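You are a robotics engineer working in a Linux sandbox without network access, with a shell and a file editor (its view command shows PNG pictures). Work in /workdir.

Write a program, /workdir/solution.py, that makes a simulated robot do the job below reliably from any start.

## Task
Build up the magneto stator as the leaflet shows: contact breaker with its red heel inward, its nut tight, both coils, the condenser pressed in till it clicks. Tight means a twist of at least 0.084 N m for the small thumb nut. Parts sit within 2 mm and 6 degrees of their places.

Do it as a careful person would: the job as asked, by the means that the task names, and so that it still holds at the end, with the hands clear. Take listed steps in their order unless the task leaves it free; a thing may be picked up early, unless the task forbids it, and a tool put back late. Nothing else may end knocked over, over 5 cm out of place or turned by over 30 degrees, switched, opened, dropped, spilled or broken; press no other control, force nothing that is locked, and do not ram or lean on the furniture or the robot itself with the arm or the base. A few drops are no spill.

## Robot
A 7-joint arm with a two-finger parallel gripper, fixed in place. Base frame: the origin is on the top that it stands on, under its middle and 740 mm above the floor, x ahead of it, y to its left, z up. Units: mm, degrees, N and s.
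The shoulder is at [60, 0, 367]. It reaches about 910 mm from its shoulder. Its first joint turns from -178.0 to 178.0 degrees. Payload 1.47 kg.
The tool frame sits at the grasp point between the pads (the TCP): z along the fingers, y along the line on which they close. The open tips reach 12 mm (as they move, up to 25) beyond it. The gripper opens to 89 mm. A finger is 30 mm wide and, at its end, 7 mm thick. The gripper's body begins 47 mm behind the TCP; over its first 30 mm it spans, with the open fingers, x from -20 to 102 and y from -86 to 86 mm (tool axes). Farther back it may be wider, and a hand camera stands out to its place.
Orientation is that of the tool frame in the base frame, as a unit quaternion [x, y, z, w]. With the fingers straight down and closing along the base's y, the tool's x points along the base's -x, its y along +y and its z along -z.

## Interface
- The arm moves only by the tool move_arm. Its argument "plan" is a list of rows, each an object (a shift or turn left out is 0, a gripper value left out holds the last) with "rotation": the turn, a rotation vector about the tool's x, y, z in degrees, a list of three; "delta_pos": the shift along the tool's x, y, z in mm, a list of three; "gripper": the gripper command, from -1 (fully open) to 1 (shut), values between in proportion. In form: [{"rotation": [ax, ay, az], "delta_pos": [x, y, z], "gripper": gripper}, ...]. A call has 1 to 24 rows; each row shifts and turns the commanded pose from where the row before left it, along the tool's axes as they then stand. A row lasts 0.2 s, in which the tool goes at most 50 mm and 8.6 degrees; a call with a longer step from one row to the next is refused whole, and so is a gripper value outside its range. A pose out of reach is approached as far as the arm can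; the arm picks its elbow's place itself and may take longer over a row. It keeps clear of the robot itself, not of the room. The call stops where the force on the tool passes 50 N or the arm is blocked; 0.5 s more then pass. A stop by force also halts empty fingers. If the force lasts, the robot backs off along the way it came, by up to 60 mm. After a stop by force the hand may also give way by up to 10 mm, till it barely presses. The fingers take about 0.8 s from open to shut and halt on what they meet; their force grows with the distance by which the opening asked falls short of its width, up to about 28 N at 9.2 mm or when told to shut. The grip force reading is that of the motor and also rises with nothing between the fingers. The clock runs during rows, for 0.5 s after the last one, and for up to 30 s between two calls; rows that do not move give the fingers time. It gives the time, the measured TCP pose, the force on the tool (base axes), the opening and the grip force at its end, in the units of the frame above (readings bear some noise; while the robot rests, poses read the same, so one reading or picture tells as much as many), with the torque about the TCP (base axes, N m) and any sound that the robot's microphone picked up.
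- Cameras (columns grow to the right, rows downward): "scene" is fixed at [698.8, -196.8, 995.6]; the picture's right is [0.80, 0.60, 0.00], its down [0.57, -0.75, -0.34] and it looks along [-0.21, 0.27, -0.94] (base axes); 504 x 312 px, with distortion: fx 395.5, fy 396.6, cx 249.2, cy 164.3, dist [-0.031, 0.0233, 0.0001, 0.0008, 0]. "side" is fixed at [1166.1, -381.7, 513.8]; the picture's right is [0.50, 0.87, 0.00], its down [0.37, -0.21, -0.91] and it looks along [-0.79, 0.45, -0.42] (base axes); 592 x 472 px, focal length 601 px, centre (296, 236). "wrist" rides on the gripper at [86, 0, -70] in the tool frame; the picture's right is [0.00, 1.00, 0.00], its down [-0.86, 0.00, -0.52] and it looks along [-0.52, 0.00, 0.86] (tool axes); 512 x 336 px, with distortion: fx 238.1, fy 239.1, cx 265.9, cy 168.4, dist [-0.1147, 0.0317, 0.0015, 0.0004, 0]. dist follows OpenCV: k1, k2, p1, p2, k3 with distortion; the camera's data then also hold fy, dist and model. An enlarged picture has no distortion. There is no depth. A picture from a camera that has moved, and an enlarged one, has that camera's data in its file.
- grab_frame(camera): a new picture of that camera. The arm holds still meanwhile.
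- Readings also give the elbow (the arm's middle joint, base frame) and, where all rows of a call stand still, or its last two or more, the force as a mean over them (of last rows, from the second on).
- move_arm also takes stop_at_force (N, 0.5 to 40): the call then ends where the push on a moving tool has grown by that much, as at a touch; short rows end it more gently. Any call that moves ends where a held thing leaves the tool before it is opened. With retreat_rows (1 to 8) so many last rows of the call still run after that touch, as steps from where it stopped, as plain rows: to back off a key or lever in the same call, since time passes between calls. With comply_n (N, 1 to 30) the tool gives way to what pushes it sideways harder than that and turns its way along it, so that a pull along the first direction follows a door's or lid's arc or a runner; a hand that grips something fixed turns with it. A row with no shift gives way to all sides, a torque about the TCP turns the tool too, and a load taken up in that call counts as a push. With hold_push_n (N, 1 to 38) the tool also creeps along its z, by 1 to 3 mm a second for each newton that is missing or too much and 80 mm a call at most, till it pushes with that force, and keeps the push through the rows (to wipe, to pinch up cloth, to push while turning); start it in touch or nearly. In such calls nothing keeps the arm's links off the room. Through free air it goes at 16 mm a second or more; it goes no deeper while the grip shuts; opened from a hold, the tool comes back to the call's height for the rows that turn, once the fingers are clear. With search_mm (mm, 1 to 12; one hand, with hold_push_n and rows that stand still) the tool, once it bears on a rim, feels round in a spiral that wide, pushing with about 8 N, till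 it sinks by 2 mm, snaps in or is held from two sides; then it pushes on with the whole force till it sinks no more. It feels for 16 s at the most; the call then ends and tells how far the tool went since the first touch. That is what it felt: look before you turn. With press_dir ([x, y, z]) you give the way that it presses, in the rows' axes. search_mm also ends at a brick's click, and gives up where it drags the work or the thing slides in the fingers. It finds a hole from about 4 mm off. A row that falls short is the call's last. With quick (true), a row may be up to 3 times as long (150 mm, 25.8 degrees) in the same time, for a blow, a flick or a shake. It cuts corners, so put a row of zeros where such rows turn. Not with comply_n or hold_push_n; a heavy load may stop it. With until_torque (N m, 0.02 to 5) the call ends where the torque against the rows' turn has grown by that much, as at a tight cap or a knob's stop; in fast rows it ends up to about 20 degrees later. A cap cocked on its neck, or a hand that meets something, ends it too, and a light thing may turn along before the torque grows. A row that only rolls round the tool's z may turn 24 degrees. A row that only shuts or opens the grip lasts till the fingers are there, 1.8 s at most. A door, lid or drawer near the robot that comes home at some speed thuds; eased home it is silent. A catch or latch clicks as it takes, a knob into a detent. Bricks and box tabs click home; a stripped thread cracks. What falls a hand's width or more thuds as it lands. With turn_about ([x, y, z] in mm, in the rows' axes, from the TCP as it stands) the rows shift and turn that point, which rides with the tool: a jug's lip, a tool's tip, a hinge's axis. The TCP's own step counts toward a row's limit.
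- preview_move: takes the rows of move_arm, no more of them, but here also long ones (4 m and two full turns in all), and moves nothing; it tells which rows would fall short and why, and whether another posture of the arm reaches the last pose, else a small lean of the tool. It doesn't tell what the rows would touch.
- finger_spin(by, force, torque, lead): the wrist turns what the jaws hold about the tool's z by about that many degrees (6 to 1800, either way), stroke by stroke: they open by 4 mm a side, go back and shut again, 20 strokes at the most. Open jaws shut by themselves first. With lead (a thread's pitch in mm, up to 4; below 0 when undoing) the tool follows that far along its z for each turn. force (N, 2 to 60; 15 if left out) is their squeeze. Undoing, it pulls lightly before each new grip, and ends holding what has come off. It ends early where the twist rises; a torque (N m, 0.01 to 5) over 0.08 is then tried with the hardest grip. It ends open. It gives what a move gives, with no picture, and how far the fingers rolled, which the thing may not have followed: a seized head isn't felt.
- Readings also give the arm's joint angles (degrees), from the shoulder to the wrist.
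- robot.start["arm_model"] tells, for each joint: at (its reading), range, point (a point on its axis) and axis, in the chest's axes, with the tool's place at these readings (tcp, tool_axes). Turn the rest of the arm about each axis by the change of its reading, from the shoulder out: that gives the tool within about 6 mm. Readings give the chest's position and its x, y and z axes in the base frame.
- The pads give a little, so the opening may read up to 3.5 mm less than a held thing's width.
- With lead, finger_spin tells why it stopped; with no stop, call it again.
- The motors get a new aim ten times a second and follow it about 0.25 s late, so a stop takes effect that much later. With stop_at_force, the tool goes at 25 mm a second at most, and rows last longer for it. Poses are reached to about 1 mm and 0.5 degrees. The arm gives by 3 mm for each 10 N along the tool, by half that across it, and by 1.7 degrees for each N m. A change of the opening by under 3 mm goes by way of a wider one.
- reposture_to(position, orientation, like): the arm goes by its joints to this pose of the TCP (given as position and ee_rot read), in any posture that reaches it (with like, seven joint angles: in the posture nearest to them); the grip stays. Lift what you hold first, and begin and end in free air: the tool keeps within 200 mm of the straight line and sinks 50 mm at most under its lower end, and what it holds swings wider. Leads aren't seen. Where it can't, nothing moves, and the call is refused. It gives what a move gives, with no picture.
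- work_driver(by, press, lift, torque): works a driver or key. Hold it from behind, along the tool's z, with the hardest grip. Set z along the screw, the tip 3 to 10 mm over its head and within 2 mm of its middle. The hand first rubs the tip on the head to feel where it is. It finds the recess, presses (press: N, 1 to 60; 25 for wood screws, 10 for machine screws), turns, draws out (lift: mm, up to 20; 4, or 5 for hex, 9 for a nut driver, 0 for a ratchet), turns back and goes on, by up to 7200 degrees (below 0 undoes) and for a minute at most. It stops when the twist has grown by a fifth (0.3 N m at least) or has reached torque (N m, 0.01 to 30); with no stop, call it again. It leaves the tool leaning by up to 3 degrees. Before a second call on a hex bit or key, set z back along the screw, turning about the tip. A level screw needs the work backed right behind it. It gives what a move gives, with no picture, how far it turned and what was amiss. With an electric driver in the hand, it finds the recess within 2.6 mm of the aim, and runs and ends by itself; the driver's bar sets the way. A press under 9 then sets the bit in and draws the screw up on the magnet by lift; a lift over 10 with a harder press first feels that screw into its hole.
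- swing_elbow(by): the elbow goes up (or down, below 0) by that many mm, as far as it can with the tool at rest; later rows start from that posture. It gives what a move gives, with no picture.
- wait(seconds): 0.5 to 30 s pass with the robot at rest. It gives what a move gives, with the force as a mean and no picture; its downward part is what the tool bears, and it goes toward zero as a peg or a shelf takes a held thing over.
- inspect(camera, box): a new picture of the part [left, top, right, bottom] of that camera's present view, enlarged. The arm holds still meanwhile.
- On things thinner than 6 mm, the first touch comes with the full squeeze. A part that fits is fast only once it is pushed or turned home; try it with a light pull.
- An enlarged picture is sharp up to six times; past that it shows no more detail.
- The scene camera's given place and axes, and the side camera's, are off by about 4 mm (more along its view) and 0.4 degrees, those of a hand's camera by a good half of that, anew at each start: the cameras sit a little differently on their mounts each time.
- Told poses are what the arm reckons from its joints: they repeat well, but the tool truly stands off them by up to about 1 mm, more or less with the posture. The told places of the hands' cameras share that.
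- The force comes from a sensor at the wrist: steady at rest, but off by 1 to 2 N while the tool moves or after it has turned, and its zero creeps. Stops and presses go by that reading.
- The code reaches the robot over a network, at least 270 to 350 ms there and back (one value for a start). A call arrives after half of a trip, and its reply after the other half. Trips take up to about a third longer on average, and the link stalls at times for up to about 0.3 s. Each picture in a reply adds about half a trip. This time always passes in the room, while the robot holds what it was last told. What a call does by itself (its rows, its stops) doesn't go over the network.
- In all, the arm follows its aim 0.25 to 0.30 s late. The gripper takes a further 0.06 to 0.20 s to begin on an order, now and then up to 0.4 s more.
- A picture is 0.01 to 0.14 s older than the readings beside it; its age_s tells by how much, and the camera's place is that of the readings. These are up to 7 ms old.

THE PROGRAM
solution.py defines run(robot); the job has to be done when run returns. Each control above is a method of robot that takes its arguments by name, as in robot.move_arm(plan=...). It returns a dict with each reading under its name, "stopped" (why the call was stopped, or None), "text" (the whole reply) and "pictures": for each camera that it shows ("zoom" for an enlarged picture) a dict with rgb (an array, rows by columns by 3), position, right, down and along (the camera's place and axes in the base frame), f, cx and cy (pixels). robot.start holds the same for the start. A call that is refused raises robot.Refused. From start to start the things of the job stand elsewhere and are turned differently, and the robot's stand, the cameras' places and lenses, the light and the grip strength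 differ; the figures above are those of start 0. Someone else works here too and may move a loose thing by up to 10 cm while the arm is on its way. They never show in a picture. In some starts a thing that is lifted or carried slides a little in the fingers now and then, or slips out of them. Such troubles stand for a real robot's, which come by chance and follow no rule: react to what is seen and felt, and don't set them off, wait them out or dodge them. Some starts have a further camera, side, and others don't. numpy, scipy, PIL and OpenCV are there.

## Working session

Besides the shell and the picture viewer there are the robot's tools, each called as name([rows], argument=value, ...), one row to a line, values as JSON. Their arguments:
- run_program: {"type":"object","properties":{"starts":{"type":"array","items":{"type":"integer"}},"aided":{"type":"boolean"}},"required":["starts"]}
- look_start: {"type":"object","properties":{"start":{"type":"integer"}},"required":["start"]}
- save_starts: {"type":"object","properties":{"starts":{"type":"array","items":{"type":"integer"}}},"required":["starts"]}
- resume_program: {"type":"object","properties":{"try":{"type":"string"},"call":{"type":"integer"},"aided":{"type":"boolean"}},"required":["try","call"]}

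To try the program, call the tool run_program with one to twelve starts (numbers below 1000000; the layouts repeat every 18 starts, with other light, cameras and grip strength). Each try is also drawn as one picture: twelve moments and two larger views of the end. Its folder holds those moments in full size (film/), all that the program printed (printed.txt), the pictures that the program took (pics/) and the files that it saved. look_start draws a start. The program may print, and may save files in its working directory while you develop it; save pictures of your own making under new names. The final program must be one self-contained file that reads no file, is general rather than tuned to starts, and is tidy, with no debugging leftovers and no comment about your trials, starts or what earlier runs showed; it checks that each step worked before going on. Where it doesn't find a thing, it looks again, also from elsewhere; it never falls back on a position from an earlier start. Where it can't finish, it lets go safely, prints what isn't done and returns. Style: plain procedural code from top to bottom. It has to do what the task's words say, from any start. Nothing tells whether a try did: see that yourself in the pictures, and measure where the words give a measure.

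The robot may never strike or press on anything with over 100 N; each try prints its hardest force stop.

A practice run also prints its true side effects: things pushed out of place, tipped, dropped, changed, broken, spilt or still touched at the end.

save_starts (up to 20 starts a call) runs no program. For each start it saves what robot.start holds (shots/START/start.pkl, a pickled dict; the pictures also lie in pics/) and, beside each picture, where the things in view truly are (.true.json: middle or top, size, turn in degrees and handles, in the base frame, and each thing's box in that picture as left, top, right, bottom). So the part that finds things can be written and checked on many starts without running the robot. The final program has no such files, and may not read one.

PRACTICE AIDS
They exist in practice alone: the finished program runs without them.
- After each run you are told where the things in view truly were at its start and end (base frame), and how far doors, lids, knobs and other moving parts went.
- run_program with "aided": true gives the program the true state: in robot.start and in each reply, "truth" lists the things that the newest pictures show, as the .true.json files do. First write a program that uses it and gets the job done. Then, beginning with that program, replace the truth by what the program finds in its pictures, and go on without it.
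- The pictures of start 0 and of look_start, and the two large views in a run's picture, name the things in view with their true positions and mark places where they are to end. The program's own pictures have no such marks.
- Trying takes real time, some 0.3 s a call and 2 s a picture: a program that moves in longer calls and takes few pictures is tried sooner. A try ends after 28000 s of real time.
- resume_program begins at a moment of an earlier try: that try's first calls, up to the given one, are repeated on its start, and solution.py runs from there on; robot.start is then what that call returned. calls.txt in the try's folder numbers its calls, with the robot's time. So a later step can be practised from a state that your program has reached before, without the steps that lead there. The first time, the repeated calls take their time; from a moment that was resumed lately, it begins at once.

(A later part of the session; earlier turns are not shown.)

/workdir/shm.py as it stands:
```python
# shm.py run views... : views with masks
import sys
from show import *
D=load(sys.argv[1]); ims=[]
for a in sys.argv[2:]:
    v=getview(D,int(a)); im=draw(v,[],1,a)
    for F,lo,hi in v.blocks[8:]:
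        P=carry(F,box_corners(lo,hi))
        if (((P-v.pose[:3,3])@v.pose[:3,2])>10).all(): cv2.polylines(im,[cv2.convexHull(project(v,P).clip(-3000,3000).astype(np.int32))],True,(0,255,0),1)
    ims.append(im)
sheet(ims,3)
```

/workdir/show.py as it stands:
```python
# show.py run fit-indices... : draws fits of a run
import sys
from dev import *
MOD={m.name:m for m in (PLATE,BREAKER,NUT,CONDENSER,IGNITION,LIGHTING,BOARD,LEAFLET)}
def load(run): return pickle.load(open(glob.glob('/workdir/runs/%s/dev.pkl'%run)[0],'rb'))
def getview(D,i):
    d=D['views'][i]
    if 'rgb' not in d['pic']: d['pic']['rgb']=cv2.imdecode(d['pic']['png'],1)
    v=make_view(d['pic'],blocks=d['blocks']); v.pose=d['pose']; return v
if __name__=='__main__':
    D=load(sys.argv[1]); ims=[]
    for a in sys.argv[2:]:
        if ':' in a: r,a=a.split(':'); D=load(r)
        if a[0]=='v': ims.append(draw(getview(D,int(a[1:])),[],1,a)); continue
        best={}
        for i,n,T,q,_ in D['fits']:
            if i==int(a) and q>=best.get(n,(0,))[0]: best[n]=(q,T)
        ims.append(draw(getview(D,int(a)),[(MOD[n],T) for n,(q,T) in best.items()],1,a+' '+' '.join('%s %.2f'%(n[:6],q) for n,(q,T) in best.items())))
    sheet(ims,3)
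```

View /workdir/my/a.png

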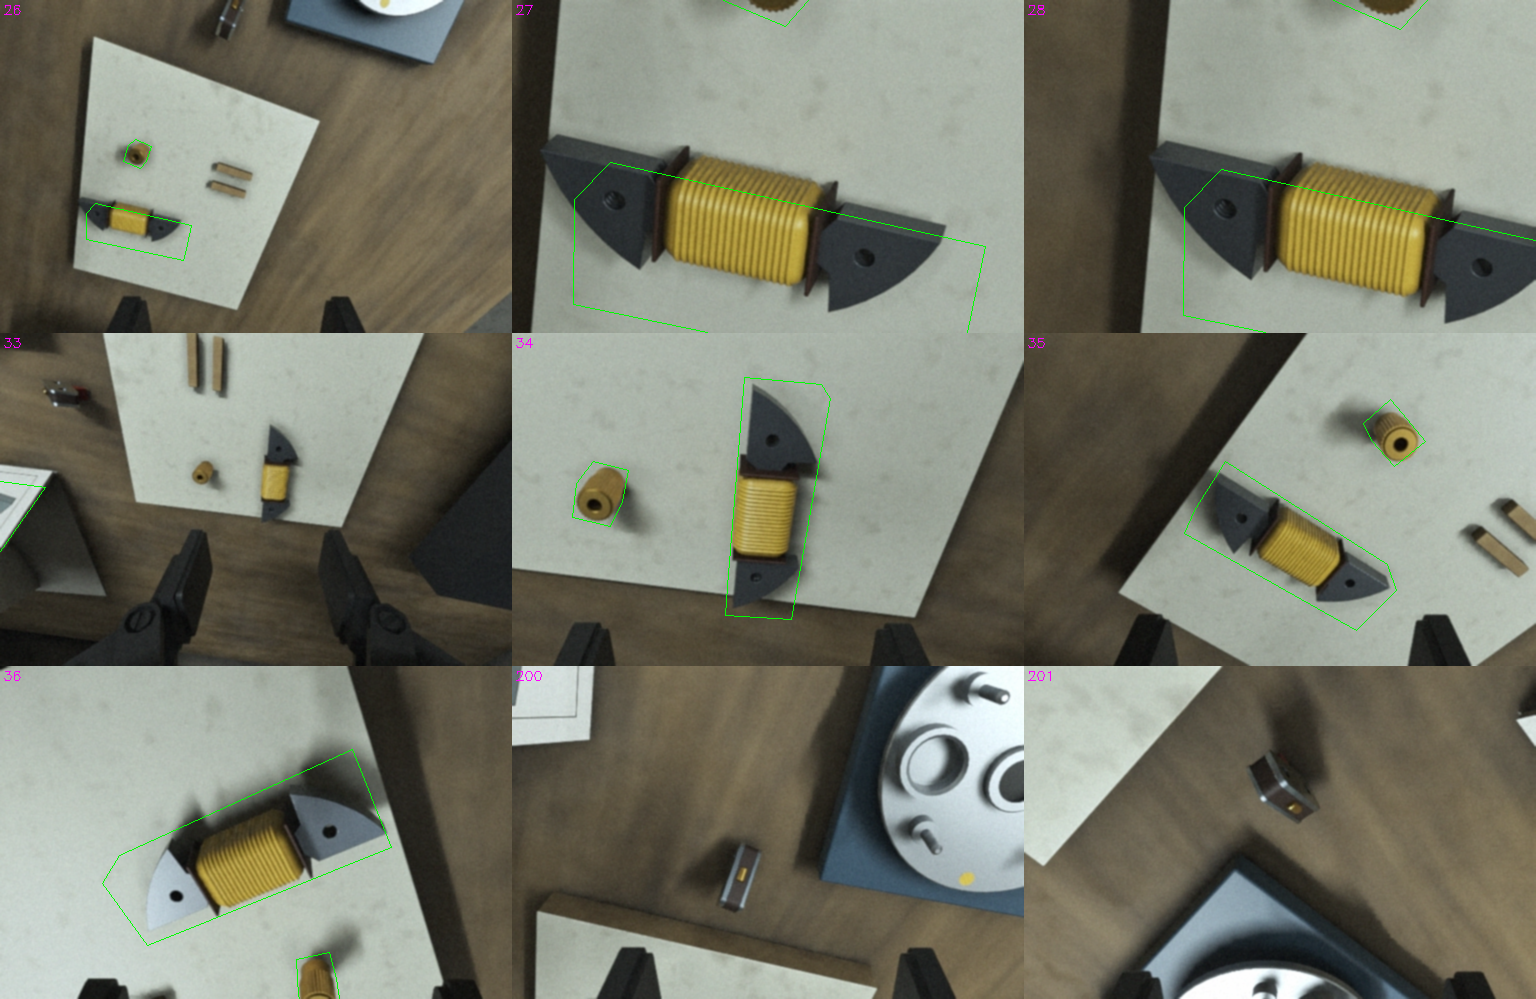

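```bash
cd /workdir && python3 shm.py 036_start9 140 141 142; grep -h "identify ign\|examine ign" runs/036_start9/dev.txt | cut -c1-330 | head -5; grep -h "examine ign" runs/036_start9/dev.txt | cut -c1-100 | tail -n +3
```

```text
[v124] identify ignition coil [(0, 0.81), (0, 0.55), (0, 0.81), (0, 0.55), (0, 0.33), (0, 0.29), (0, 0.81), (0, 0.55), (1, 0.52), (1, 0.52), (1, 0.51), (1, 0.51), (1, 0.33), (1, 0.34), (1, 0.52), (1, 0.52), (2, 0.49), (2, 0.49), (2, 0.47), (2, 0.48), (2, 0.41), (2, 0.42), (2, 0.42), (2, 0.42)]
[v124] examine ignition coil 0 0.81 [244.69 175.14  19.9    0.     0.   -48.5 ]
[v142] identify ignition coil [(0, 0.39), (0, 0.34), (0, 0.36), (0, 0.32), (0, 0.32), (0, 0.29), (0, 0.35), (0, 0.33), (1, 0.42), (1, 0.42), (1, 0.41), (1, 0.41), (1, 0.35), (1, 0.34), (1, 0.43), (1, 0.43), (2, 0.44), (2, 0.44), (2, 0.47), (2, 0.47), (2, 0.41), (2, 0.42), (2, 0.39), (2, 0.39)]
[v142] examine ignition coil 2 0.47 [ 311.28  220.49    9.91   -0.     -0.   -167.58]
[v248] identify ignition coil [(0, 0.4), (0, 0.34), (0, 0.4), (0, 0.33), (0, 0.36), (0, 0.32), (0, 0.33), (0, 0.31), (1, 0.4), (1, 0.4), (1, 0.39), (1, 0.39), (1, 0.39), (1, 0.39), (1, 0.38), (1, 0.38), (2, 0.45), (2, 0.44), (2, 0.46), (2, 0.46), (2, 0.42), (2, 0.42), (2, 0.29), (2, 0.29)]
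[v248] examine ignition coil 2 0.46 [311.92 220.58   8.39   0.     0.    12.25]
[v353] examine ignition coil 2 0.44 [308.28 218.48   2.61   0.     0.     5.79]
[v390] examine ignition coil 2 0.47 [ 311.35  220.58    7.66   -0.     -0.   -166.96]
[v462] examine ignition coil 2 0.45 [ 309.91  221.28    7.3    -0.     -0.   -165.41]
[v568] examine ignition coil 2 0.46 [310.   222.2   -0.01   0.     0.     9.36]
[v605] examine ignition coil 2 0.46 [311.02 221.28   7.94   0.     0.    12.79]
[v676] examine ignition coil 2 0.42 [311.47 221.72  10.04   0.     0.     5.62]
```

View /workdir/my/a.png

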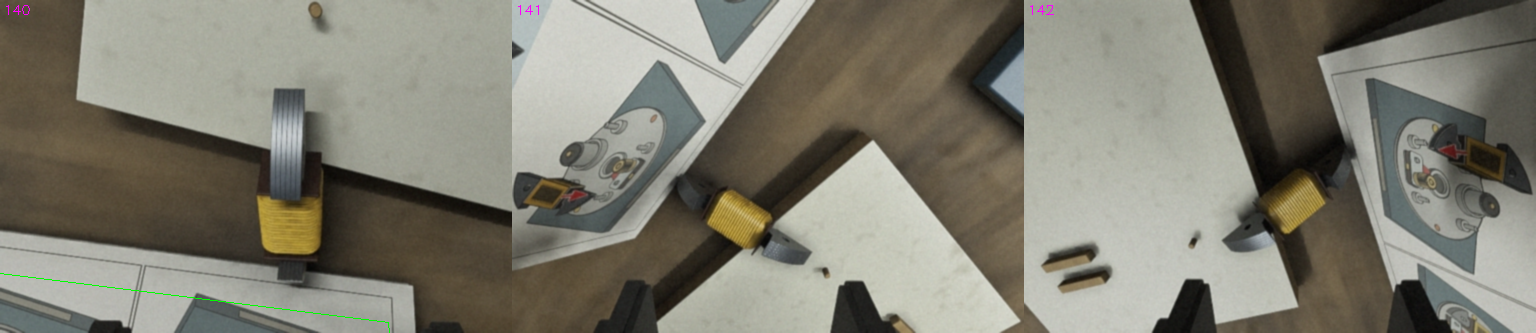

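```bash
cd /workdir && wc -l src/* && cat build.sh && cat src/10_head.py src/20_models.py
```

```text
   72 src/10_head.py
  270 src/20_models.py
  200 src/30_vision.py
  274 src/40_arm.py
  304 src/50_find.py
  517 src/60_job.py
   42 src/90_dev.py
   12 src/91_truth.py
   39 src/95_exp.py
   25 src/96_exp.py
   43 src/97_drop.py
   16 src/98_resume.py
   27 src/99_flip.py
 1841 total
#!/bin/bash
# build.sh final | dev | truth
cd /workdir
case $1 in
 final) cat src/[1-8]*.py | grep -vE "^ *note\(" > solution.py;;
 dev) cat src/[1-8]*.py src/90_dev.py > solution.py;;
 drop) cat src/[1-8]*.py src/90_dev.py src/97_drop.py > solution.py;;
 flip) cat src/[1-8]*.py src/90_dev.py src/99_flip.py > solution.py;;
 truth) cat src/[1-8]*.py src/90_dev.py src/91_truth.py > solution.py;;
esac
python3 -m py_compile solution.py && wc -l solution.py
"""Builds up the magneto stator: breaker, thumb nut, condenser, ignition coil, lighting coil.

The order is that of the leaflet's steps. Lengths are in mm and angles in degrees. A pose is a 4 x 4 matrix.
Each thing has a model of edges and coloured spots, which is searched for in a picture and then fitted to it.
A step that does not work raises Trouble; the hand then gets clear, looks again and takes the step anew.
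"""
from functools import cache
from itertools import product
from operator import itemgetter
from types import SimpleNamespace

import cv2
import numpy as np
from scipy.optimize import least_squares
from scipy.spatial.transform import Rotation

inv = np.linalg.inv
norm = np.linalg.norm
by_first = itemgetter(0)
UP = np.array([0.0, 0.0, 1.0])


# ---------------------------------------------------------------- geometry

def pose(at=(0, 0, 0), turn=(0, 0, 0)):
    """The pose with a given place and rotation vector."""
    result = np.eye(4)
    result[:3, :3] = Rotation.from_rotvec(np.radians(turn)).as_matrix()
    result[:3, 3] = at
    return result


def flat_pose(x, y, z, yaw=0.0):
    return pose((x, y, z), (0, 0, yaw))


def raised(frame, height):
    return pose((0, 0, height)) @ frame


def carry(frame, points):
    """Points given in a frame, as seen from outside it."""
    return np.asarray(points, float) @ frame[:3, :3].T + frame[:3, 3]


def turn_of(frame):
    return np.degrees(Rotation.from_matrix(frame[:3, :3]).as_rotvec())


def yaw_of(frame):
    return np.degrees(np.arctan2(frame[1, 0], frame[0, 0]))


def tilt_of(frame):
    return np.degrees(np.arccos(np.clip(frame[2, 2], -1, 1)))


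def alike(frame, other, distance, angle):
    return norm(frame[:3, 3] - other[:3, 3]) < distance and norm(turn_of(inv(frame) @ other)) < angle


def unit(vectors):
    return vectors / (norm(vectors, axis=-1, keepdims=True) + 1e-12)


def ramp(value, zero, one):
    return np.clip((value - zero) / (one - zero), 0, 1)


def box_corners(low, high):
    return np.array([(x, y, z) for x in (low[0], high[0]) for y in (low[1], high[1]) for z in (low[2], high[2])], float)


# ---------------------------------------------------------------- models of the things

LEVELS = TABLE, BOARD_TOP, RAILS, DISC = 0, 20, 27, 31
BLUE, GOLD, RED, GREY, DARK, WHITE, DULL = range(7)
NEAR, FAR = 1, -1
ANY, BRIGHTER, DARKER = (0, 0, 0), (0.7, 0.6, 0.3), (-0.58, -0.58, -0.58)
WARMER, COOLER, REDDER = (0.7, 0.1, -0.8), (-0.7, -0.1, 0.8), (0.8, -0.5, -0.3)


def edge(points, tangents, inside=ANY, weight=1.0, bulge=0.0, half=0, face=0):
    """Edge samples. Outlines run anticlockwise, and `inside` tells how the colour differs within.

    A sample with a bulge lies on a round thing's axis and stands for its silhouette.
    With `half`, an outline counts only on the side NEAR to the camera, or FAR from it.
    With `face`, it lies on the end that looks along x (1) or against it (-1), and counts only from there.
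    """
    tangents = unit(np.asarray(tangents, float))
    looks = np.tile([bulge, weight, *inside], (len(points), 1))
    return np.hstack([points, tangents, looks, half * np.cross(tangents, UP) + (face, 0, 0)])


def ring(x, y, z, radius, count, **look):
    angle = (np.arange(count) + 0.5) * 2 * np.pi / count
    c, s = np.cos(angle), np.sin(angle)
    return edge(np.c_[x + radius * c, y + radius * s, z + 0 * c], np.c_[-s, c, 0 * c], **look)


def line(start, end, count, **look):
    start, end = np.array(start, float), np.array(end, float)
    share = (np.arange(count)[:, None] + 0.5) / count
    return edge(start + share * (end - start), np.tile(end - start, (count, 1)), **look)


def path(corners, z, spacing, **look):
    return np.vstack([line((*a, z), (*b, z), max(1, round(norm(np.subtract(b, a)) / spacing)), **look)
                      for a, b in zip(corners, corners[1:])])


def rectangle(half_x, half_y, z, spacing, corner, **look):
    corners = []
    for quarter, (x, y) in enumerate(((1, 1), (-1, 1), (-1, -1), (1, -1))):
        for angle in np.radians(90 * quarter + np.linspace(0, 90, 1 + round(1.6 * corner / spacing + 0.6))):
            corners.append((x * (half_x - corner) + corner * np.cos(angle),
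                            y * (half_y - corner) + corner * np.sin(angle)))
    return path(corners + corners[:1], z, spacing, **look)


def post(x, y, low, high, radius, count, **look):
    return np.vstack([line((x, y, low), (x, y, high), count, bulge=radius, **look),
                      line((x, y, high), (x, y, low), count, bulge=radius, **look)])


def barrel(start, end, z, radius, **look):
    """The two flanks of a round piece that lies along x."""
    return np.vstack([line((a, 0, z), (b, 0, z), round(end - start), bulge=radius, **look)
                      for a, b in ((start, end), (end, start))])


def hoop(x, y, z, radius, count, span=360, **look):
    """An upright ring round a line along x, or the `span` of it at the top."""
    sense = look.get("face") or 1
    angle = sense * np.radians(span) * ((np.arange(count) + 0.5) / count - 0.5)
    c, s = np.cos(angle), np.sin(angle)
    return edge(np.c_[x + 0 * c, y - radius * s, z + radius * c], sense * np.c_[0 * c, -c, -s], **look)


def spots(colour, z, places, share, face=0):
    """Places of one colour, which together have that share in a match."""
    return np.array([(x, y, z, colour, share / len(places), face, 0, 0) for x, y in places], float)


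def circle(radius, count, x=0.0):
    return [(x + radius * np.cos(a), radius * np.sin(a)) for a in np.arange(count) * 2 * np.pi / count]


def mirrored(places):
    return [(sx * x, sy * y) for x, y in places for sx in (-1, 1) for sy in (-1, 1)]


def model(name, low, high, top, grain, period, edges, paint, rough=()):
    """`top` is the height of the main face, `grain` the search step, `period` the turn after which
    the thing looks the same (0 if round). Rough edges serve for the search but not for the fit."""
    return SimpleNamespace(name=name, low=np.array(low, float), high=np.array(high, float), top=top, grain=grain,
                           period=period, edges=np.vstack(edges), all_edges=np.vstack([*edges, *rough]),
                           paint=np.vstack(paint))


HEEL = [(-0.7, 9), (-3, 15.9), (-5.9, 15.9), (-8.2, 9)]


def breaker_model(side):
    """The heel points along y. It lies towards -x with the right side up (1), and towards +x upside down (-1)."""
    heel = [(side * x, y) for x, y in HEEL]
    return model(
        "contact breaker", (-15, -8.5, 0), (15, 16, 10), 10, 0.6, 360,
        [rectangle(14.95, 7.46, 10, 1.2, 3), rectangle(14.95, 7.46, 0, 1.2, 3, half=NEAR, weight=0.7),
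         ring(-9 * side, 0, 10, 2.25, 20, inside=DARKER), ring(8 * side, 0, 10, 2.45, 20, inside=DARKER),
         path(heel, 9.55, 1.5)],
        [spots(RED, 9.5, [(side * x, y) for x, y in ((-4.5, 10), (-4.5, 12), (-4.5, 14), (-6, 11), (-3, 11))], 0.3),
         spots(GREY, 10, mirrored([(3, 4), (12, 4)]), 0.1)])


POLE_FACE = [(46 * np.sin(a), 25 - 46 * np.cos(a)) for a in np.radians(np.linspace(26.8, 67.8, 12))]
POLE = [(20, -5.5), *POLE_FACE, (20, 7.8)]


def coil_model(name, colour, other_colour):
    """The holes lie along x, and the straight side faces +y. Top and bottom are alike."""
    edges = [ring(x, 0, 14.5, 2.25, 16, inside=DARKER, weight=1.5) for x in (-27, 27)]
    for outline in (POLE, [(-x, y) for x, y in POLE[::-1]]):
        edges += [path(outline, 14.5, 2), path(outline, 5.5, 3, half=NEAR, weight=0.5)]
    flanges = [line((x, -9, 20.3), (x, 9, 20.3), 8) for x in (-16.4, 16.4)]
    winding = mirrored([(3, 2), (9, 2), (3, 6), (9, 6)])
    paint = [spots(colour, 19.5, winding, 0.3), spots(other_colour, 19.5, winding, -0.2),
             spots(GREY, 14.5, [(-33, 2), (33, 2), (-25, -7), (25, -7)], 0.1)]
    return model(name, (-42.5, -16, 0), (42.5, 10, 20), 14.5, 1.2, 360, edges, paint, flanges)


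PLATE = model(
    "stator plate", (-65, -56, 0), (65, 56, 52), 31, 1.5, 360,
    [ring(0, 0, 30.85, 48.6, 120, inside=BRIGHTER), ring(-43, 0, 31.1, 3, 16, inside=WARMER, weight=2),
     ring(43, 0, 31.1, 3, 16, inside=WARMER, weight=2), ring(0, 0, 35.1, 7.87, 24, inside=DARKER),
     ring(0, 0, 35, 11.14, 24, weight=0.5), ring(0, 33, 39.05, 12.47, 32), ring(0, 33, 39.05, 10.48, 28),
     *[post(x, y, 41, 50, 2, 5) for x, y in mirrored([(25, 27)])],
     rectangle(64.7, 55.75, 15.35, 5, 3, inside=COOLER, weight=0.7)],
    [spots(BLUE, 16, mirrored([(58, 49), (58, 33), (42, 49)]), 0.25), spots(GREY, 31, circle(20, 8), 0.05),
     spots(DARK, 35, circle(3, 4), 0.05), spots(GOLD, 31, circle(1, 3, -43), 0.08),
     spots(RED, 31, circle(1, 3, 43), 0.08)])
# The plate's base, disc, boss, socket and pins as solids: low corner, high corner, rounding, the gap to keep.
PLATE.solids = [((-65, -56, 0), (65, 56, 15.4), 0, 2), ((0, 0, 0), (0, 0, 31), 48.6, 2),
                ((0, 0, 0), (0, 0, 35), 11.2, 2), ((0, 33, 0), (0, 33, 39), 12.5, 3),
                *[((x, y, 0), (x, y, 50), 2.5, 4) for x, y in mirrored([(25, 27)]) + [(-9, -31), (8, -31)]]]
BREAKER = breaker_model(1)
NUT = model(
    "thumb nut", (-6.5, -6.5, 0), (6.5, 6.5, 21), 21, 0.3, 0,
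    [ring(0, 0, 20.57, 2.25, 24, inside=DARKER, half=FAR), ring(0, 0, 21, 2.66, 24), ring(0, 0, 21, 5.29, 40),
     post(0, 0, 7, 19, 6.58, 10, inside=WARMER), ring(0, 0, 0.3, 5.83, 24, inside=WARMER, half=NEAR)],
    [spots(GOLD, 21, circle(4, 8), 0.2), spots(GOLD, 10, circle(2, 4), 0.15), spots(DARK, 21, circle(0.7, 3), 0.1)])
CONDENSER = model(
    "condenser", (-9, -9, 0), (9, 9, 28), 25.6, 0.4, 0,
    [ring(0, 0, 25.62, 7.55, 48, inside=DARKER, half=FAR), ring(0, 0, 24.95, 7.55, 48, inside=DARKER, half=NEAR),
     ring(0, 0, 27.56, 2.45, 24, inside=WARMER, half=FAR), ring(0, 0, 25.62, 2.45, 24, inside=WARMER, half=NEAR),
     ring(0, 0, 24.95, 8.45, 32, weight=0.5, half=NEAR), ring(0, 0, 24.3, 9.05, 40, weight=0.5),
     post(0, 0, 3, 22, 9.05, 12), ring(0, 0, 0.96, 9.05, 32, half=NEAR)],
    [spots(GOLD, 28, circle(0.8, 3), 0.2), spots(DARK, 25.6, circle(5.3, 8), 0.15),
     spots(GREY, 25.6, circle(6, 8), 0.1)])
IGNITION = coil_model("ignition coil", GOLD, RED)
LIGHTING = coil_model("lighting coil", RED, GOLD)
BOARD = model(
    "board", (-100, -85, 0), (100, 85, 20), 20, 4.0, 180,
    [rectangle(100, 85, 20, 6, 4, inside=BRIGHTER)],
    [spots(WHITE, 20, mirrored([(88, 73), (88, 25), (45, 73), (0, 73), (45, 25)]), 0.3),
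     spots(DULL, 20, mirrored([(116, 60), (116, 20), (75, 101), (25, 101)]), 0.25)])


# The leaflet leans back from its lower edge, which runs along x. Only its lower row of pictures is modelled.
LEAFLET_FACE = pose(turn=(61, 0, 0))
LEAFLET = model(
    "leaflet", (-210, 0, 0), (210, 193, 265), 0, 6.0, 360,
    [path([(-210, 90), (-210, 0), (210, 0), (210, 90)], 0, 10, inside=BRIGHTER)],
    [spots(WHITE, 0, [(x, 10) for x in range(-190, 191, 38)] + [(x, 118) for x in (-155, -55, 45)], 0.25),
     spots(DULL, 0, [(x, -22) for x in range(-190, 191, 38)], 0.1), spots(GREY, 0, [(-150, 60), (-50, 60)], 0.1),
     spots(DARK, 0, [(20, 62), (75, 55), (118, 40), (185, 40), (118, 95), (185, 95)], 0.15)])
for table in (LEAFLET.all_edges[:, :3], LEAFLET.all_edges[:, 3:6], LEAFLET.paint[:, :3]):
    table[:] = carry(LEAFLET_FACE, table)


def fitting(part, seat, width, grip, entry, caught, floor, push):
    """How a part is put on. Its `seat` is given on the plate, whose x points to the orange dot and whose y
    to the socket. The pads hold it `width` apart, with the middle of their tips at `grip`. It meets the plate
    `entry` over its seat and stays on by itself below `caught`. The finger tips keep above `floor`."""
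    vars(part).update(seat=seat, width=width, grip=grip, entry=entry, caught=caught, floor=floor, push=push,
                      rests=[part], turn=0)
    return part


PARTS = (fitting(BREAKER, flat_pose(0, -31, 31), 24, (-2, 4, 2.5), entry=18, caught=11, floor=36, push=10),
         fitting(NUT, flat_pose(8, -31, 41), 13, (0, 0, 13), entry=8, caught=5.8, floor=53.5, push=7),
         fitting(CONDENSER, flat_pose(0, 33, 31), 18, (0, 0, 13), entry=8, caught=4, floor=36, push=14),
         fitting(IGNITION, flat_pose(-25, 0, 32, -90), 20, (0, 0, 6.5), entry=14.5, caught=11, floor=41.5, push=10),
         fitting(LIGHTING, flat_pose(25, 0, 32, 90), 20, (0, 0, 6.5), entry=14.5, caught=11, floor=41.5, push=10))

# The radius of what the breaker and the nut rest on at first: two rails and a peg.
HOLDERS = {BREAKER.name: 22, NUT.name: 3.5}


# ---------------------------------------------------------------- models of parts that have fallen over

def fallen(part, rest, width, grip, lean, turn):
    """Notes another way that a part may lie, and how it is righted: the pads hold it `width` apart across its y,
    with the middle of their tips at `grip` and the hand leaning towards +x. Then +x is turned up by `turn`."""
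    part.rests.append(rest)
    vars(rest).update(width=width, grip=grip, lean=lean, turn=turn)


def coil_on_edge(coil, colour, other_colour, up):
    """A coil that stands on its straight side (1) or on the tips of its poles (-1)."""
    middle = 13 - 3 * up
    rim = [(length, middle - up * y) for length, y in (POLE_FACE if up > 0 else POLE[-2:])]
    edges = [line((x, end * a[0], a[1]), (x, end * b[0], b[1]), max(1, round(abs(b[0] - a[0]) / 2)))
             for a, b in zip(rim, rim[1:]) for x, end in mirrored([(4.5, 1)])]
    edges += [line((-4.5, end * y, z), (4.5, end * y, z), 6) for y, z in (rim[0], rim[-1]) for end in (-1, 1)]
    edges += [line((-10, y, middle + 10), (10, y, middle + 10), 10) for y in (-16.4, 16.4)]
    edges += [line((x, -14 * np.sign(x), middle + 5.5), (x, 14 * np.sign(x), middle + 5.5), 14, bulge=4, inside=WARMER)
              for x in (-5.5, 5.5)]
    edges += [hoop(4.5 * face, y, middle, 2.25, 8, inside=DARKER, face=face) for face, y in mirrored([(1, 27)])]
    winding = mirrored([(2, 3), (2, 9), (6, 3), (6, 9)])
    paint = [spots(colour, middle + 9.5, winding, 0.3), spots(other_colour, middle + 9.5, winding, -0.2),
             spots(GREY, 22, mirrored([(2, 27)]), 0.1)]
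    return model(coil.name, (-10, -42.5, 0), (10, 42.5, 26), 20, 1.2, 180, edges, paint)


def breaker_on_side(roll):
    """A breaker on a narrow side. Its top face looks along x, and it is rolled about x from heel up."""
    turn = pose(turn=(roll, 0, 0))[:3, [1, 2, 0]]
    body, heel = (np.c_[rim[:, :3] @ turn.T, rim[:, 3:6] @ turn.T]
                  for rim in (rectangle(14.95, 7.46, 0, 1.5, 3), path(HEEL, 0, 1.4)))
    rim = np.vstack([body, heel])
    low, high = rim[:, :3].min(0), rim[:, :3].max(0)
    shift = -np.array([0, (low[1] + high[1]) / 2, low[2]])

    def placed(places):
        return np.reshape(places, (-1, 2)) @ turn[1:, :2].T + shift[1:]

    def outline(samples, x, **look):
        return edge(samples[:, :3] + shift + (x, 0, 0), samples[:, 3:], **look)

    ends = [*placed(HEEL[1:3] * (abs(roll) < 100)), *body[[body[:, 1].argmin(), body[:, 1].argmax()], 1:3] + shift[1:]]
    edges = [line((-4.5, y, z), (4.5, y, z), 7) for y, z in ends]
    for face in (-1, 1):
        edges += [outline(rim[rim[:, 4] < 0.1], 5 * face), outline(body[body[:, 4] < -0.3], 3 * face, weight=0.5),
                  outline(rim[rim[:, 4] >= 0.1], 5 * face, weight=0.5, face=face),
                  *[hoop(5 * face, y, z, 2.3, 10, inside=DARKER, face=face) for y, z in placed([(-9, 0), (8, 0)])]]
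    colour, marks = (RED, [(-4.5, 12), (-4.5, 15)]) if abs(roll) < 100 else (GOLD, [(0.3, -8.5), (2.3, -8.5)])
    paint = [spots(colour, z, [(x, y) for x in (-1.2, 0, 1.2)], 0.15) for y, z in placed(marks)]
    low, high = low + shift - (5, 0, 0), high + shift + (5, 0, 0)
    return model(BREAKER.name, low, high, high[2] - 4, 0.6, 360, edges, paint)


# The nut on its side, the nut on its head, the condenser on its side, the breaker on its face.
fallen(NUT, model(
    NUT.name, (-10.5, -6.5, 0), (10.5, 6.5, 13), 10, 0.35, 360,
    [barrel(-10, -4, 6.5, 5.83, weight=2), barrel(-3, 9, 6.5, 6.55), hoop(-10.2, 0, 6.5, 5.83, 12, 130),
     hoop(-3.7, 0, 6.5, 6.3, 12, 130), hoop(9.5, 0, 6.5, 6.5, 12, 130), hoop(10.5, 0, 6.5, 2.5, 10, face=1),
     hoop(-10.5, 0, 6.5, 2.5, 10, face=-1)],
    [spots(GOLD, 12, mirrored([(2, 2.5), (7, 2.5)]), 0.3)],
    [line((-2, y, 12.3), (8, y, 12.3), 6) for y in (-3, -1, 1, 3)]), 13, (-3, 0, 0), lean=58, turn=86)
fallen(NUT, model(
    NUT.name, NUT.low, NUT.high, 21, 0.3, 30,
    [ring(0, 0, 21, 2.95, 24, inside=DARKER), ring(0, 0, 21, 5.5, 40), ring(0, 0, 20.6, 5.75, 24, half=FAR),
     post(0, 0, 15, 20, 5.83, 5, inside=WARMER), ring(0, 0, 14, 5.83, 24, half=NEAR),
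     post(0, 0, 2, 13.5, 6.58, 6, inside=WARMER), ring(0, 0, 1.2, 6.4, 24, inside=WARMER, half=NEAR)],
    [NUT.paint]), 13, (2, 0, 8), lean=25, turn=55)
fallen(CONDENSER, model(
    CONDENSER.name, (-13, -9, 0), (15, 9, 18), 14, 0.45, 360,
    [barrel(-11, 11, 9, 9.05), hoop(-12, 0, 9, 9, 16, 130), hoop(11.3, 0, 9, 9, 16, 130),
     hoop(-13, 0, 9, 8.3, 16, face=-1), hoop(12.6, 0, 9, 7.55, 16, 130), hoop(14.5, 0, 9, 2.45, 12, 240, weight=2),
     barrel(12.6, 14.4, 9, 2.45, weight=2)],
    [spots(GREY, 17, mirrored([(3, 3), (9, 3)]), 0.15), spots(GOLD, 10, circle(0.5, 3, 14), 0.15),
     spots(GOLD, 10, circle(0.5, 3, -14.5), -0.1), spots(DARK, 11, [(12.6, -5), (12.6, 5)], 0.1, face=1),
     spots(GREY, 9, [(-13, -5), (-13, 0), (-13, 5)], 0.1, face=-1)]),
    18, (-4, 0, 0), lean=58, turn=86)
fallen(BREAKER, breaker_model(-1), 24, (-5, 4, 0), lean=58, turn=88)
for on_side in map(breaker_on_side, (0, 90, -90, -156, 138)):
    fallen(BREAKER, on_side, 2 * on_side.high[1], (3, 0, max(0, on_side.high[2] - 20)), lean=25, turn=55)
for way_round in (1, -1):
    fallen(IGNITION, coil_on_edge(IGNITION, GOLD, RED, way_round), 33.5, (20.7, 0, 0), lean=0, turn=62)
    fallen(LIGHTING, coil_on_edge(LIGHTING, RED, GOLD, way_round), 33.5, (20.7, 0, 0), lean=0, turn=62)
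```

```bash
cd /workdir && cat src/30_vision.py
```

```text
# ---------------------------------------------------------------- seeing

def make_view(picture, blocks=()):
    """A picture with its camera. Blocks are boxes (pose, low, high) that hide what is behind them."""
    camera = np.eye(4)
    camera[:3] = np.column_stack([picture[key] for key in ("right", "down", "along", "position")])
    camera[:3, :3] = Rotation.from_matrix(camera[:3, :3]).as_matrix()
    return SimpleNamespace(rgb=cv2.GaussianBlur(np.asarray(picture["rgb"], np.float32), (0, 0), 0.7),
                           pose=camera, blocks=list(blocks), dist=picture.get("dist"),
                           focal=np.array([picture["f"], picture.get("fy", picture["f"])]),
                           centre=np.array([picture["cx"], picture["cy"]]))


def project(view, points):
    local = (points - view.pose[:3, 3]) @ view.pose[:3, :3]
    ray = local[..., :2] / np.maximum(local[..., 2:], 1.0)
    if view.dist is not None:
        r2 = np.minimum((ray ** 2).sum(-1, keepdims=True), 3.0)
        ray = ray * (1 + view.dist[0] * r2 + view.dist[1] * r2 ** 2)
    return ray * view.focal + view.centre


def in_sight(view, points):
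    """Which points are within the picture and not behind a block."""
    pixels = project(view, points)
    seen = ((pixels > 2) & (pixels < np.array(view.rgb.shape[1::-1]) - 3)).all(-1)
    for frame, low, high in view.blocks:
        eye = carry(inv(frame), view.pose[:3, 3])
        way = carry(inv(frame), points) - eye + 1e-9
        a, b = (low - eye) / way, (high - eye) / way
        enter, leave = np.minimum(a, b).max(-1), np.maximum(a, b).min(-1)
        seen &= ~((enter < leave) & (enter < 1) & (leave > 0))
    return seen


def pixel_size(view, point):
    return max((point - view.pose[:3, 3]) @ view.pose[:3, 2], 30) / view.focal[0]


def facing_camera(view, samples, frame):
    """Those of a model's edge samples or spots that face the camera."""
    to_eye = unit(carry(inv(frame), view.pose[:3, 3]) - samples[:, :3])
    return samples[~samples[:, -3:].any(1) | ((samples[:, -3:] * to_eye).sum(1) > 0.1)]


def placed_edges(view, edges, frame):
    """Points and tangents of a model's edges in the base frame."""
    points, tangents = carry(frame, edges[:, :3]), edges[:, 3:6] @ frame[:3, :3].T
    return points + edges[:, 6:7] * unit(np.cross(tangents, view.pose[:3, 3] - points)), tangents


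def colours_at(rgb, pixels):
    return cv2.remap(rgb, pixels.astype(np.float32), None, cv2.INTER_LINEAR, borderMode=cv2.BORDER_REPLICATE)


def feature_maps(rgb, seen, width):
    """Per pixel: the strength of an edge in each of 12 directions, then the likeness to each colour."""
    log = np.log(rgb + 15)
    gx, gy = (cv2.Sobel(log, cv2.CV_32F, *order, scale=0.125) for order in ((1, 0), (0, 1)))
    along, across, power = (cv2.GaussianBlur(part.mean(2), (0, 0), 0.6)
                            for part in (gx * gx - gy * gy, 2 * gx * gy, gx * gx + gy * gy))
    gain = 1 / (power + 0.03 ** 2)
    maps = [gain * (along * np.cos(a) + across * np.sin(a)) for a in np.arange(12) * np.pi / 6]
    log = np.log(rgb + 6)
    ruddy, sallow, light = log[..., 0] - log[..., 1], log[..., 1] - log[..., 2], log.mean(2)
    weight = seen.astype(np.float32) + 1e-4
    contrast = light - cv2.blur(light * weight, (width, width)) / cv2.blur(weight, (width, width))
    grey = ramp(np.maximum(abs(ruddy) * 1.3, abs(sallow)), 0.4, 0.22)
    white = grey * ramp(contrast, -0.05, 0.15)
    maps += [ramp(ruddy + sallow, -0.02, -0.2), ramp(sallow, 0.35, 0.65) * ramp(ruddy, 0.55, 0.35),
             ramp(ruddy, 0.25, 0.42), grey, ramp(contrast, -0.1, -0.5), white, 1 - white]
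    return np.stack(maps).astype(np.float32) * cv2.erode(seen.astype(np.float32), np.ones((3, 3)))


def scan(view, thing, frames, reach, grain=None, count=1):
    """Slides a model, in each of the given poses, up to `reach` along its main face.

    Gives the best places as (score, pose); the score is 1 for a perfect match.
    """
    plane = frames[0] @ flat_pose(0, 0, thing.top)
    pixel = pixel_size(view, plane[:3, 3])
    step = max(grain or thing.grain, 0.8 * pixel)
    eye = carry(inv(plane), view.pose[:3, 3])

    def on_plane(points):
        points = carry(inv(plane), points)
        return (eye[:2] + (points[:, :2] - eye[:2]) * eye[2] / (eye[2] - points[:, 2:])) / step

    templates = []
    for frame in frames:
        edges, paint = facing_camera(view, thing.all_edges, frame), facing_camera(view, thing.paint, frame)
        points, tangents = placed_edges(view, edges, frame)
        places = on_plane(points)
        way = on_plane(points + 0.1 * tangents) - places
        direction = np.round(np.arctan2(way[:, 0], -way[:, 1]) * 12 / np.pi) % 12
        weights = edges[:, 7] / edges[:, 7].sum() * (1 - paint[:, 4].clip(0).sum())
        places = np.round(np.vstack([places, on_plane(carry(frame, paint[:, :3]))])).astype(int)
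        templates.append((places, np.r_[direction, 12 + paint[:, 3]].astype(int), np.r_[weights, paint[:, 4]]))

    slide, rim = int(np.ceil(reach / step)), max(abs(places).max() for places, _, _ in templates)
    ticks = np.arange(-slide - rim, slide + rim + 1) * step
    grid = carry(plane, np.dstack([*np.meshgrid(ticks, ticks), np.zeros((len(ticks),) * 2)]))
    rgb = cv2.GaussianBlur(view.rgb, (0, 0), 0.4 * step / pixel) if step > 1.5 * pixel else view.rgb
    flat = colours_at(rgb, project(view, grid))
    maps = feature_maps(flat, in_sight(view, grid), 3 * rim)

    size = 2 * slide + 1
    best, which = np.full((size, size), -1, np.float32), np.zeros((size, size), int)
    for index, (places, channels, weights) in enumerate(templates):
        score = np.zeros((size, size), np.float32)
        for (x, y), channel, weight in zip((places + rim).tolist(), channels.tolist(), weights.tolist()):
            score += weight * maps[channel, y:y + size, x:x + size]
        which[score > best] = index
        best = np.maximum(best, score)
    found = []
    for _ in range(count):
        y, x = np.unravel_index(best.argmax(), best.shape)
        shift = plane[:3, :2] @ ((x - slide) * step, (y - slide) * step)
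        found.append((float(best[y, x]), pose(shift) @ frames[which[y, x]]))
        cv2.circle(best, (int(x), int(y)), int(rim), -1, -1)
    return found


def find_edges(view, edges, frame, width):
    """Looks across each edge in sight, about `width` pixels either way, for its place in the picture."""
    edges = facing_camera(view, edges, frame)
    points, tangents = placed_edges(view, edges, frame)
    use = in_sight(view, points)
    if use.sum() < 12:
        return None
    points, tangents, weight, inside = points[use], tangents[use], edges[use, 7], edges[use, 8:11]
    pixels = project(view, points)
    way = unit(project(view, points + 0.1 * tangents) - pixels)
    normals = np.c_[way[:, 1], -way[:, 0]]
    offsets = np.arange(-round(4 * width) - 3, round(4 * width) + 4) / 2
    places = pixels[:, None] + normals[:, None] * offsets[:, None]
    profile = sum(colours_at(view.rgb, places + side * way[:, None]) for side in (-1, 0, 1)) / 3
    change = profile[:, 4:] - profile[:, :-4]
    signed = np.maximum((change * inside[:, None]).sum(2), 0)
    strength = np.where(inside.any(1)[:, None], signed, norm(change, axis=2)) / (profile.mean((1, 2))[:, None] + 30)
    left, middle, right, offsets = strength[:, :-2], strength[:, 1:-1], strength[:, 2:], offsets[3:-3]
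    trust = middle ** 2 / (middle ** 2 + 0.08 ** 2) * ((middle >= left) & (middle > right))
    pick = (np.arange(len(points)), (trust * middle ** 0.3 * np.exp(-0.5 * (offsets / width) ** 2)).argmax(1))
    bend = np.minimum(left[pick] - 2 * middle[pick] + right[pick], -1e-6)
    miss = offsets[pick[1]] + np.clip(0.25 * (left[pick] - right[pick]) / bend, -0.25, 0.25)
    return SimpleNamespace(weight=weight, points=points, pixels=pixels, normals=normals, miss=miss, trust=trust[pick])


def fit(view, thing, frame, prior, spread, reach):
    """Fits a model's edges to the picture, starting within `reach` of them.

    `spread` tells how far (x, y, z, then turns, in the thing's axes) it may well be from `prior`.
    Gives the share of the edges in sight that were found, and the pose.
    """
    pivot = flat_pose(0, 0, thing.top)
    pixel = pixel_size(view, carry(frame, pivot[:3, 3]))
    finest = max(1.5, 0.2 / pixel)
    stiffness = 1 / np.array(spread, float) ** 2
    for width in [*np.geomspace(max(reach / pixel, finest), finest, 5), finest, finest]:
        found = find_edges(view, thing.edges, frame, width)
        if found is None:
            return 0.0, frame
        arms, axes = found.points - carry(frame, pivot[:3, 3]), frame[:3, :3].T
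        motions = [*axes, *[np.cross(np.radians(axis), arms) for axis in axes]]
        slope = np.column_stack([((project(view, found.points + 0.01 * motion) - found.pixels) * found.normals).sum(1)
                                 for motion in motions]) / 0.01
        gap = inv(frame @ pivot) @ prior @ pivot
        pull, move, weight = stiffness * np.r_[gap[:3, 3], turn_of(gap)], np.zeros(6), found.weight
        for _ in range(4):
            heed = weight * found.trust / (1 + ((found.miss - slope @ move) / (0.4 * width)) ** 2) * (1.2 / width) ** 2
            move = np.linalg.solve(slope.T * heed @ slope + np.diag(stiffness), slope.T * heed @ found.miss + pull)
        frame = frame @ pivot @ pose(move[:3], move[3:]) @ inv(pivot)
    near = abs(found.miss - slope @ move) < 0.75 * finest
    return float((weight * found.trust * near).sum() / weight.sum()), frame


def turned(frame, thing, yaws=None):
    """A pose in the given turns about its z, or in all that look different."""
    yaws = range(0, thing.period, 5) if yaws is None else yaws
    return [frame @ flat_pose(0, 0, 0, yaw) for yaw in (yaws if thing.period else [0])]


def share_in_sight(view, thing, frame):
    return in_sight(view, carry(frame, thing.all_edges[:, :3])).mean()


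def match(view, thing, frames, reach, spread):
    """Searches for a thing and fits it. Gives the quality of the match, from 0 to 1, and the pose."""
    starts = scan(view, thing, frames[:1], 0) if reach < 8 else []
    for score, rough in scan(view, thing, frames, reach, count=1 + 2 * (reach > 40)):
        closer = scan(view, thing, turned(rough, thing, (0, -1, 1, -2, 2, -3, 3)), 2 * thing.grain, thing.grain / 2.5)
        starts.append((score, closer[0][1]))
    best = (0.0, frames[0])
    for score, start in starts:
        share, frame = fit(view, thing, start, start, spread, thing.grain / 2)
        quality = min(share, score / max(share_in_sight(view, thing, frame), 0.3))
        if quality > best[0]:
            best = (quality, frame)
    return best
```

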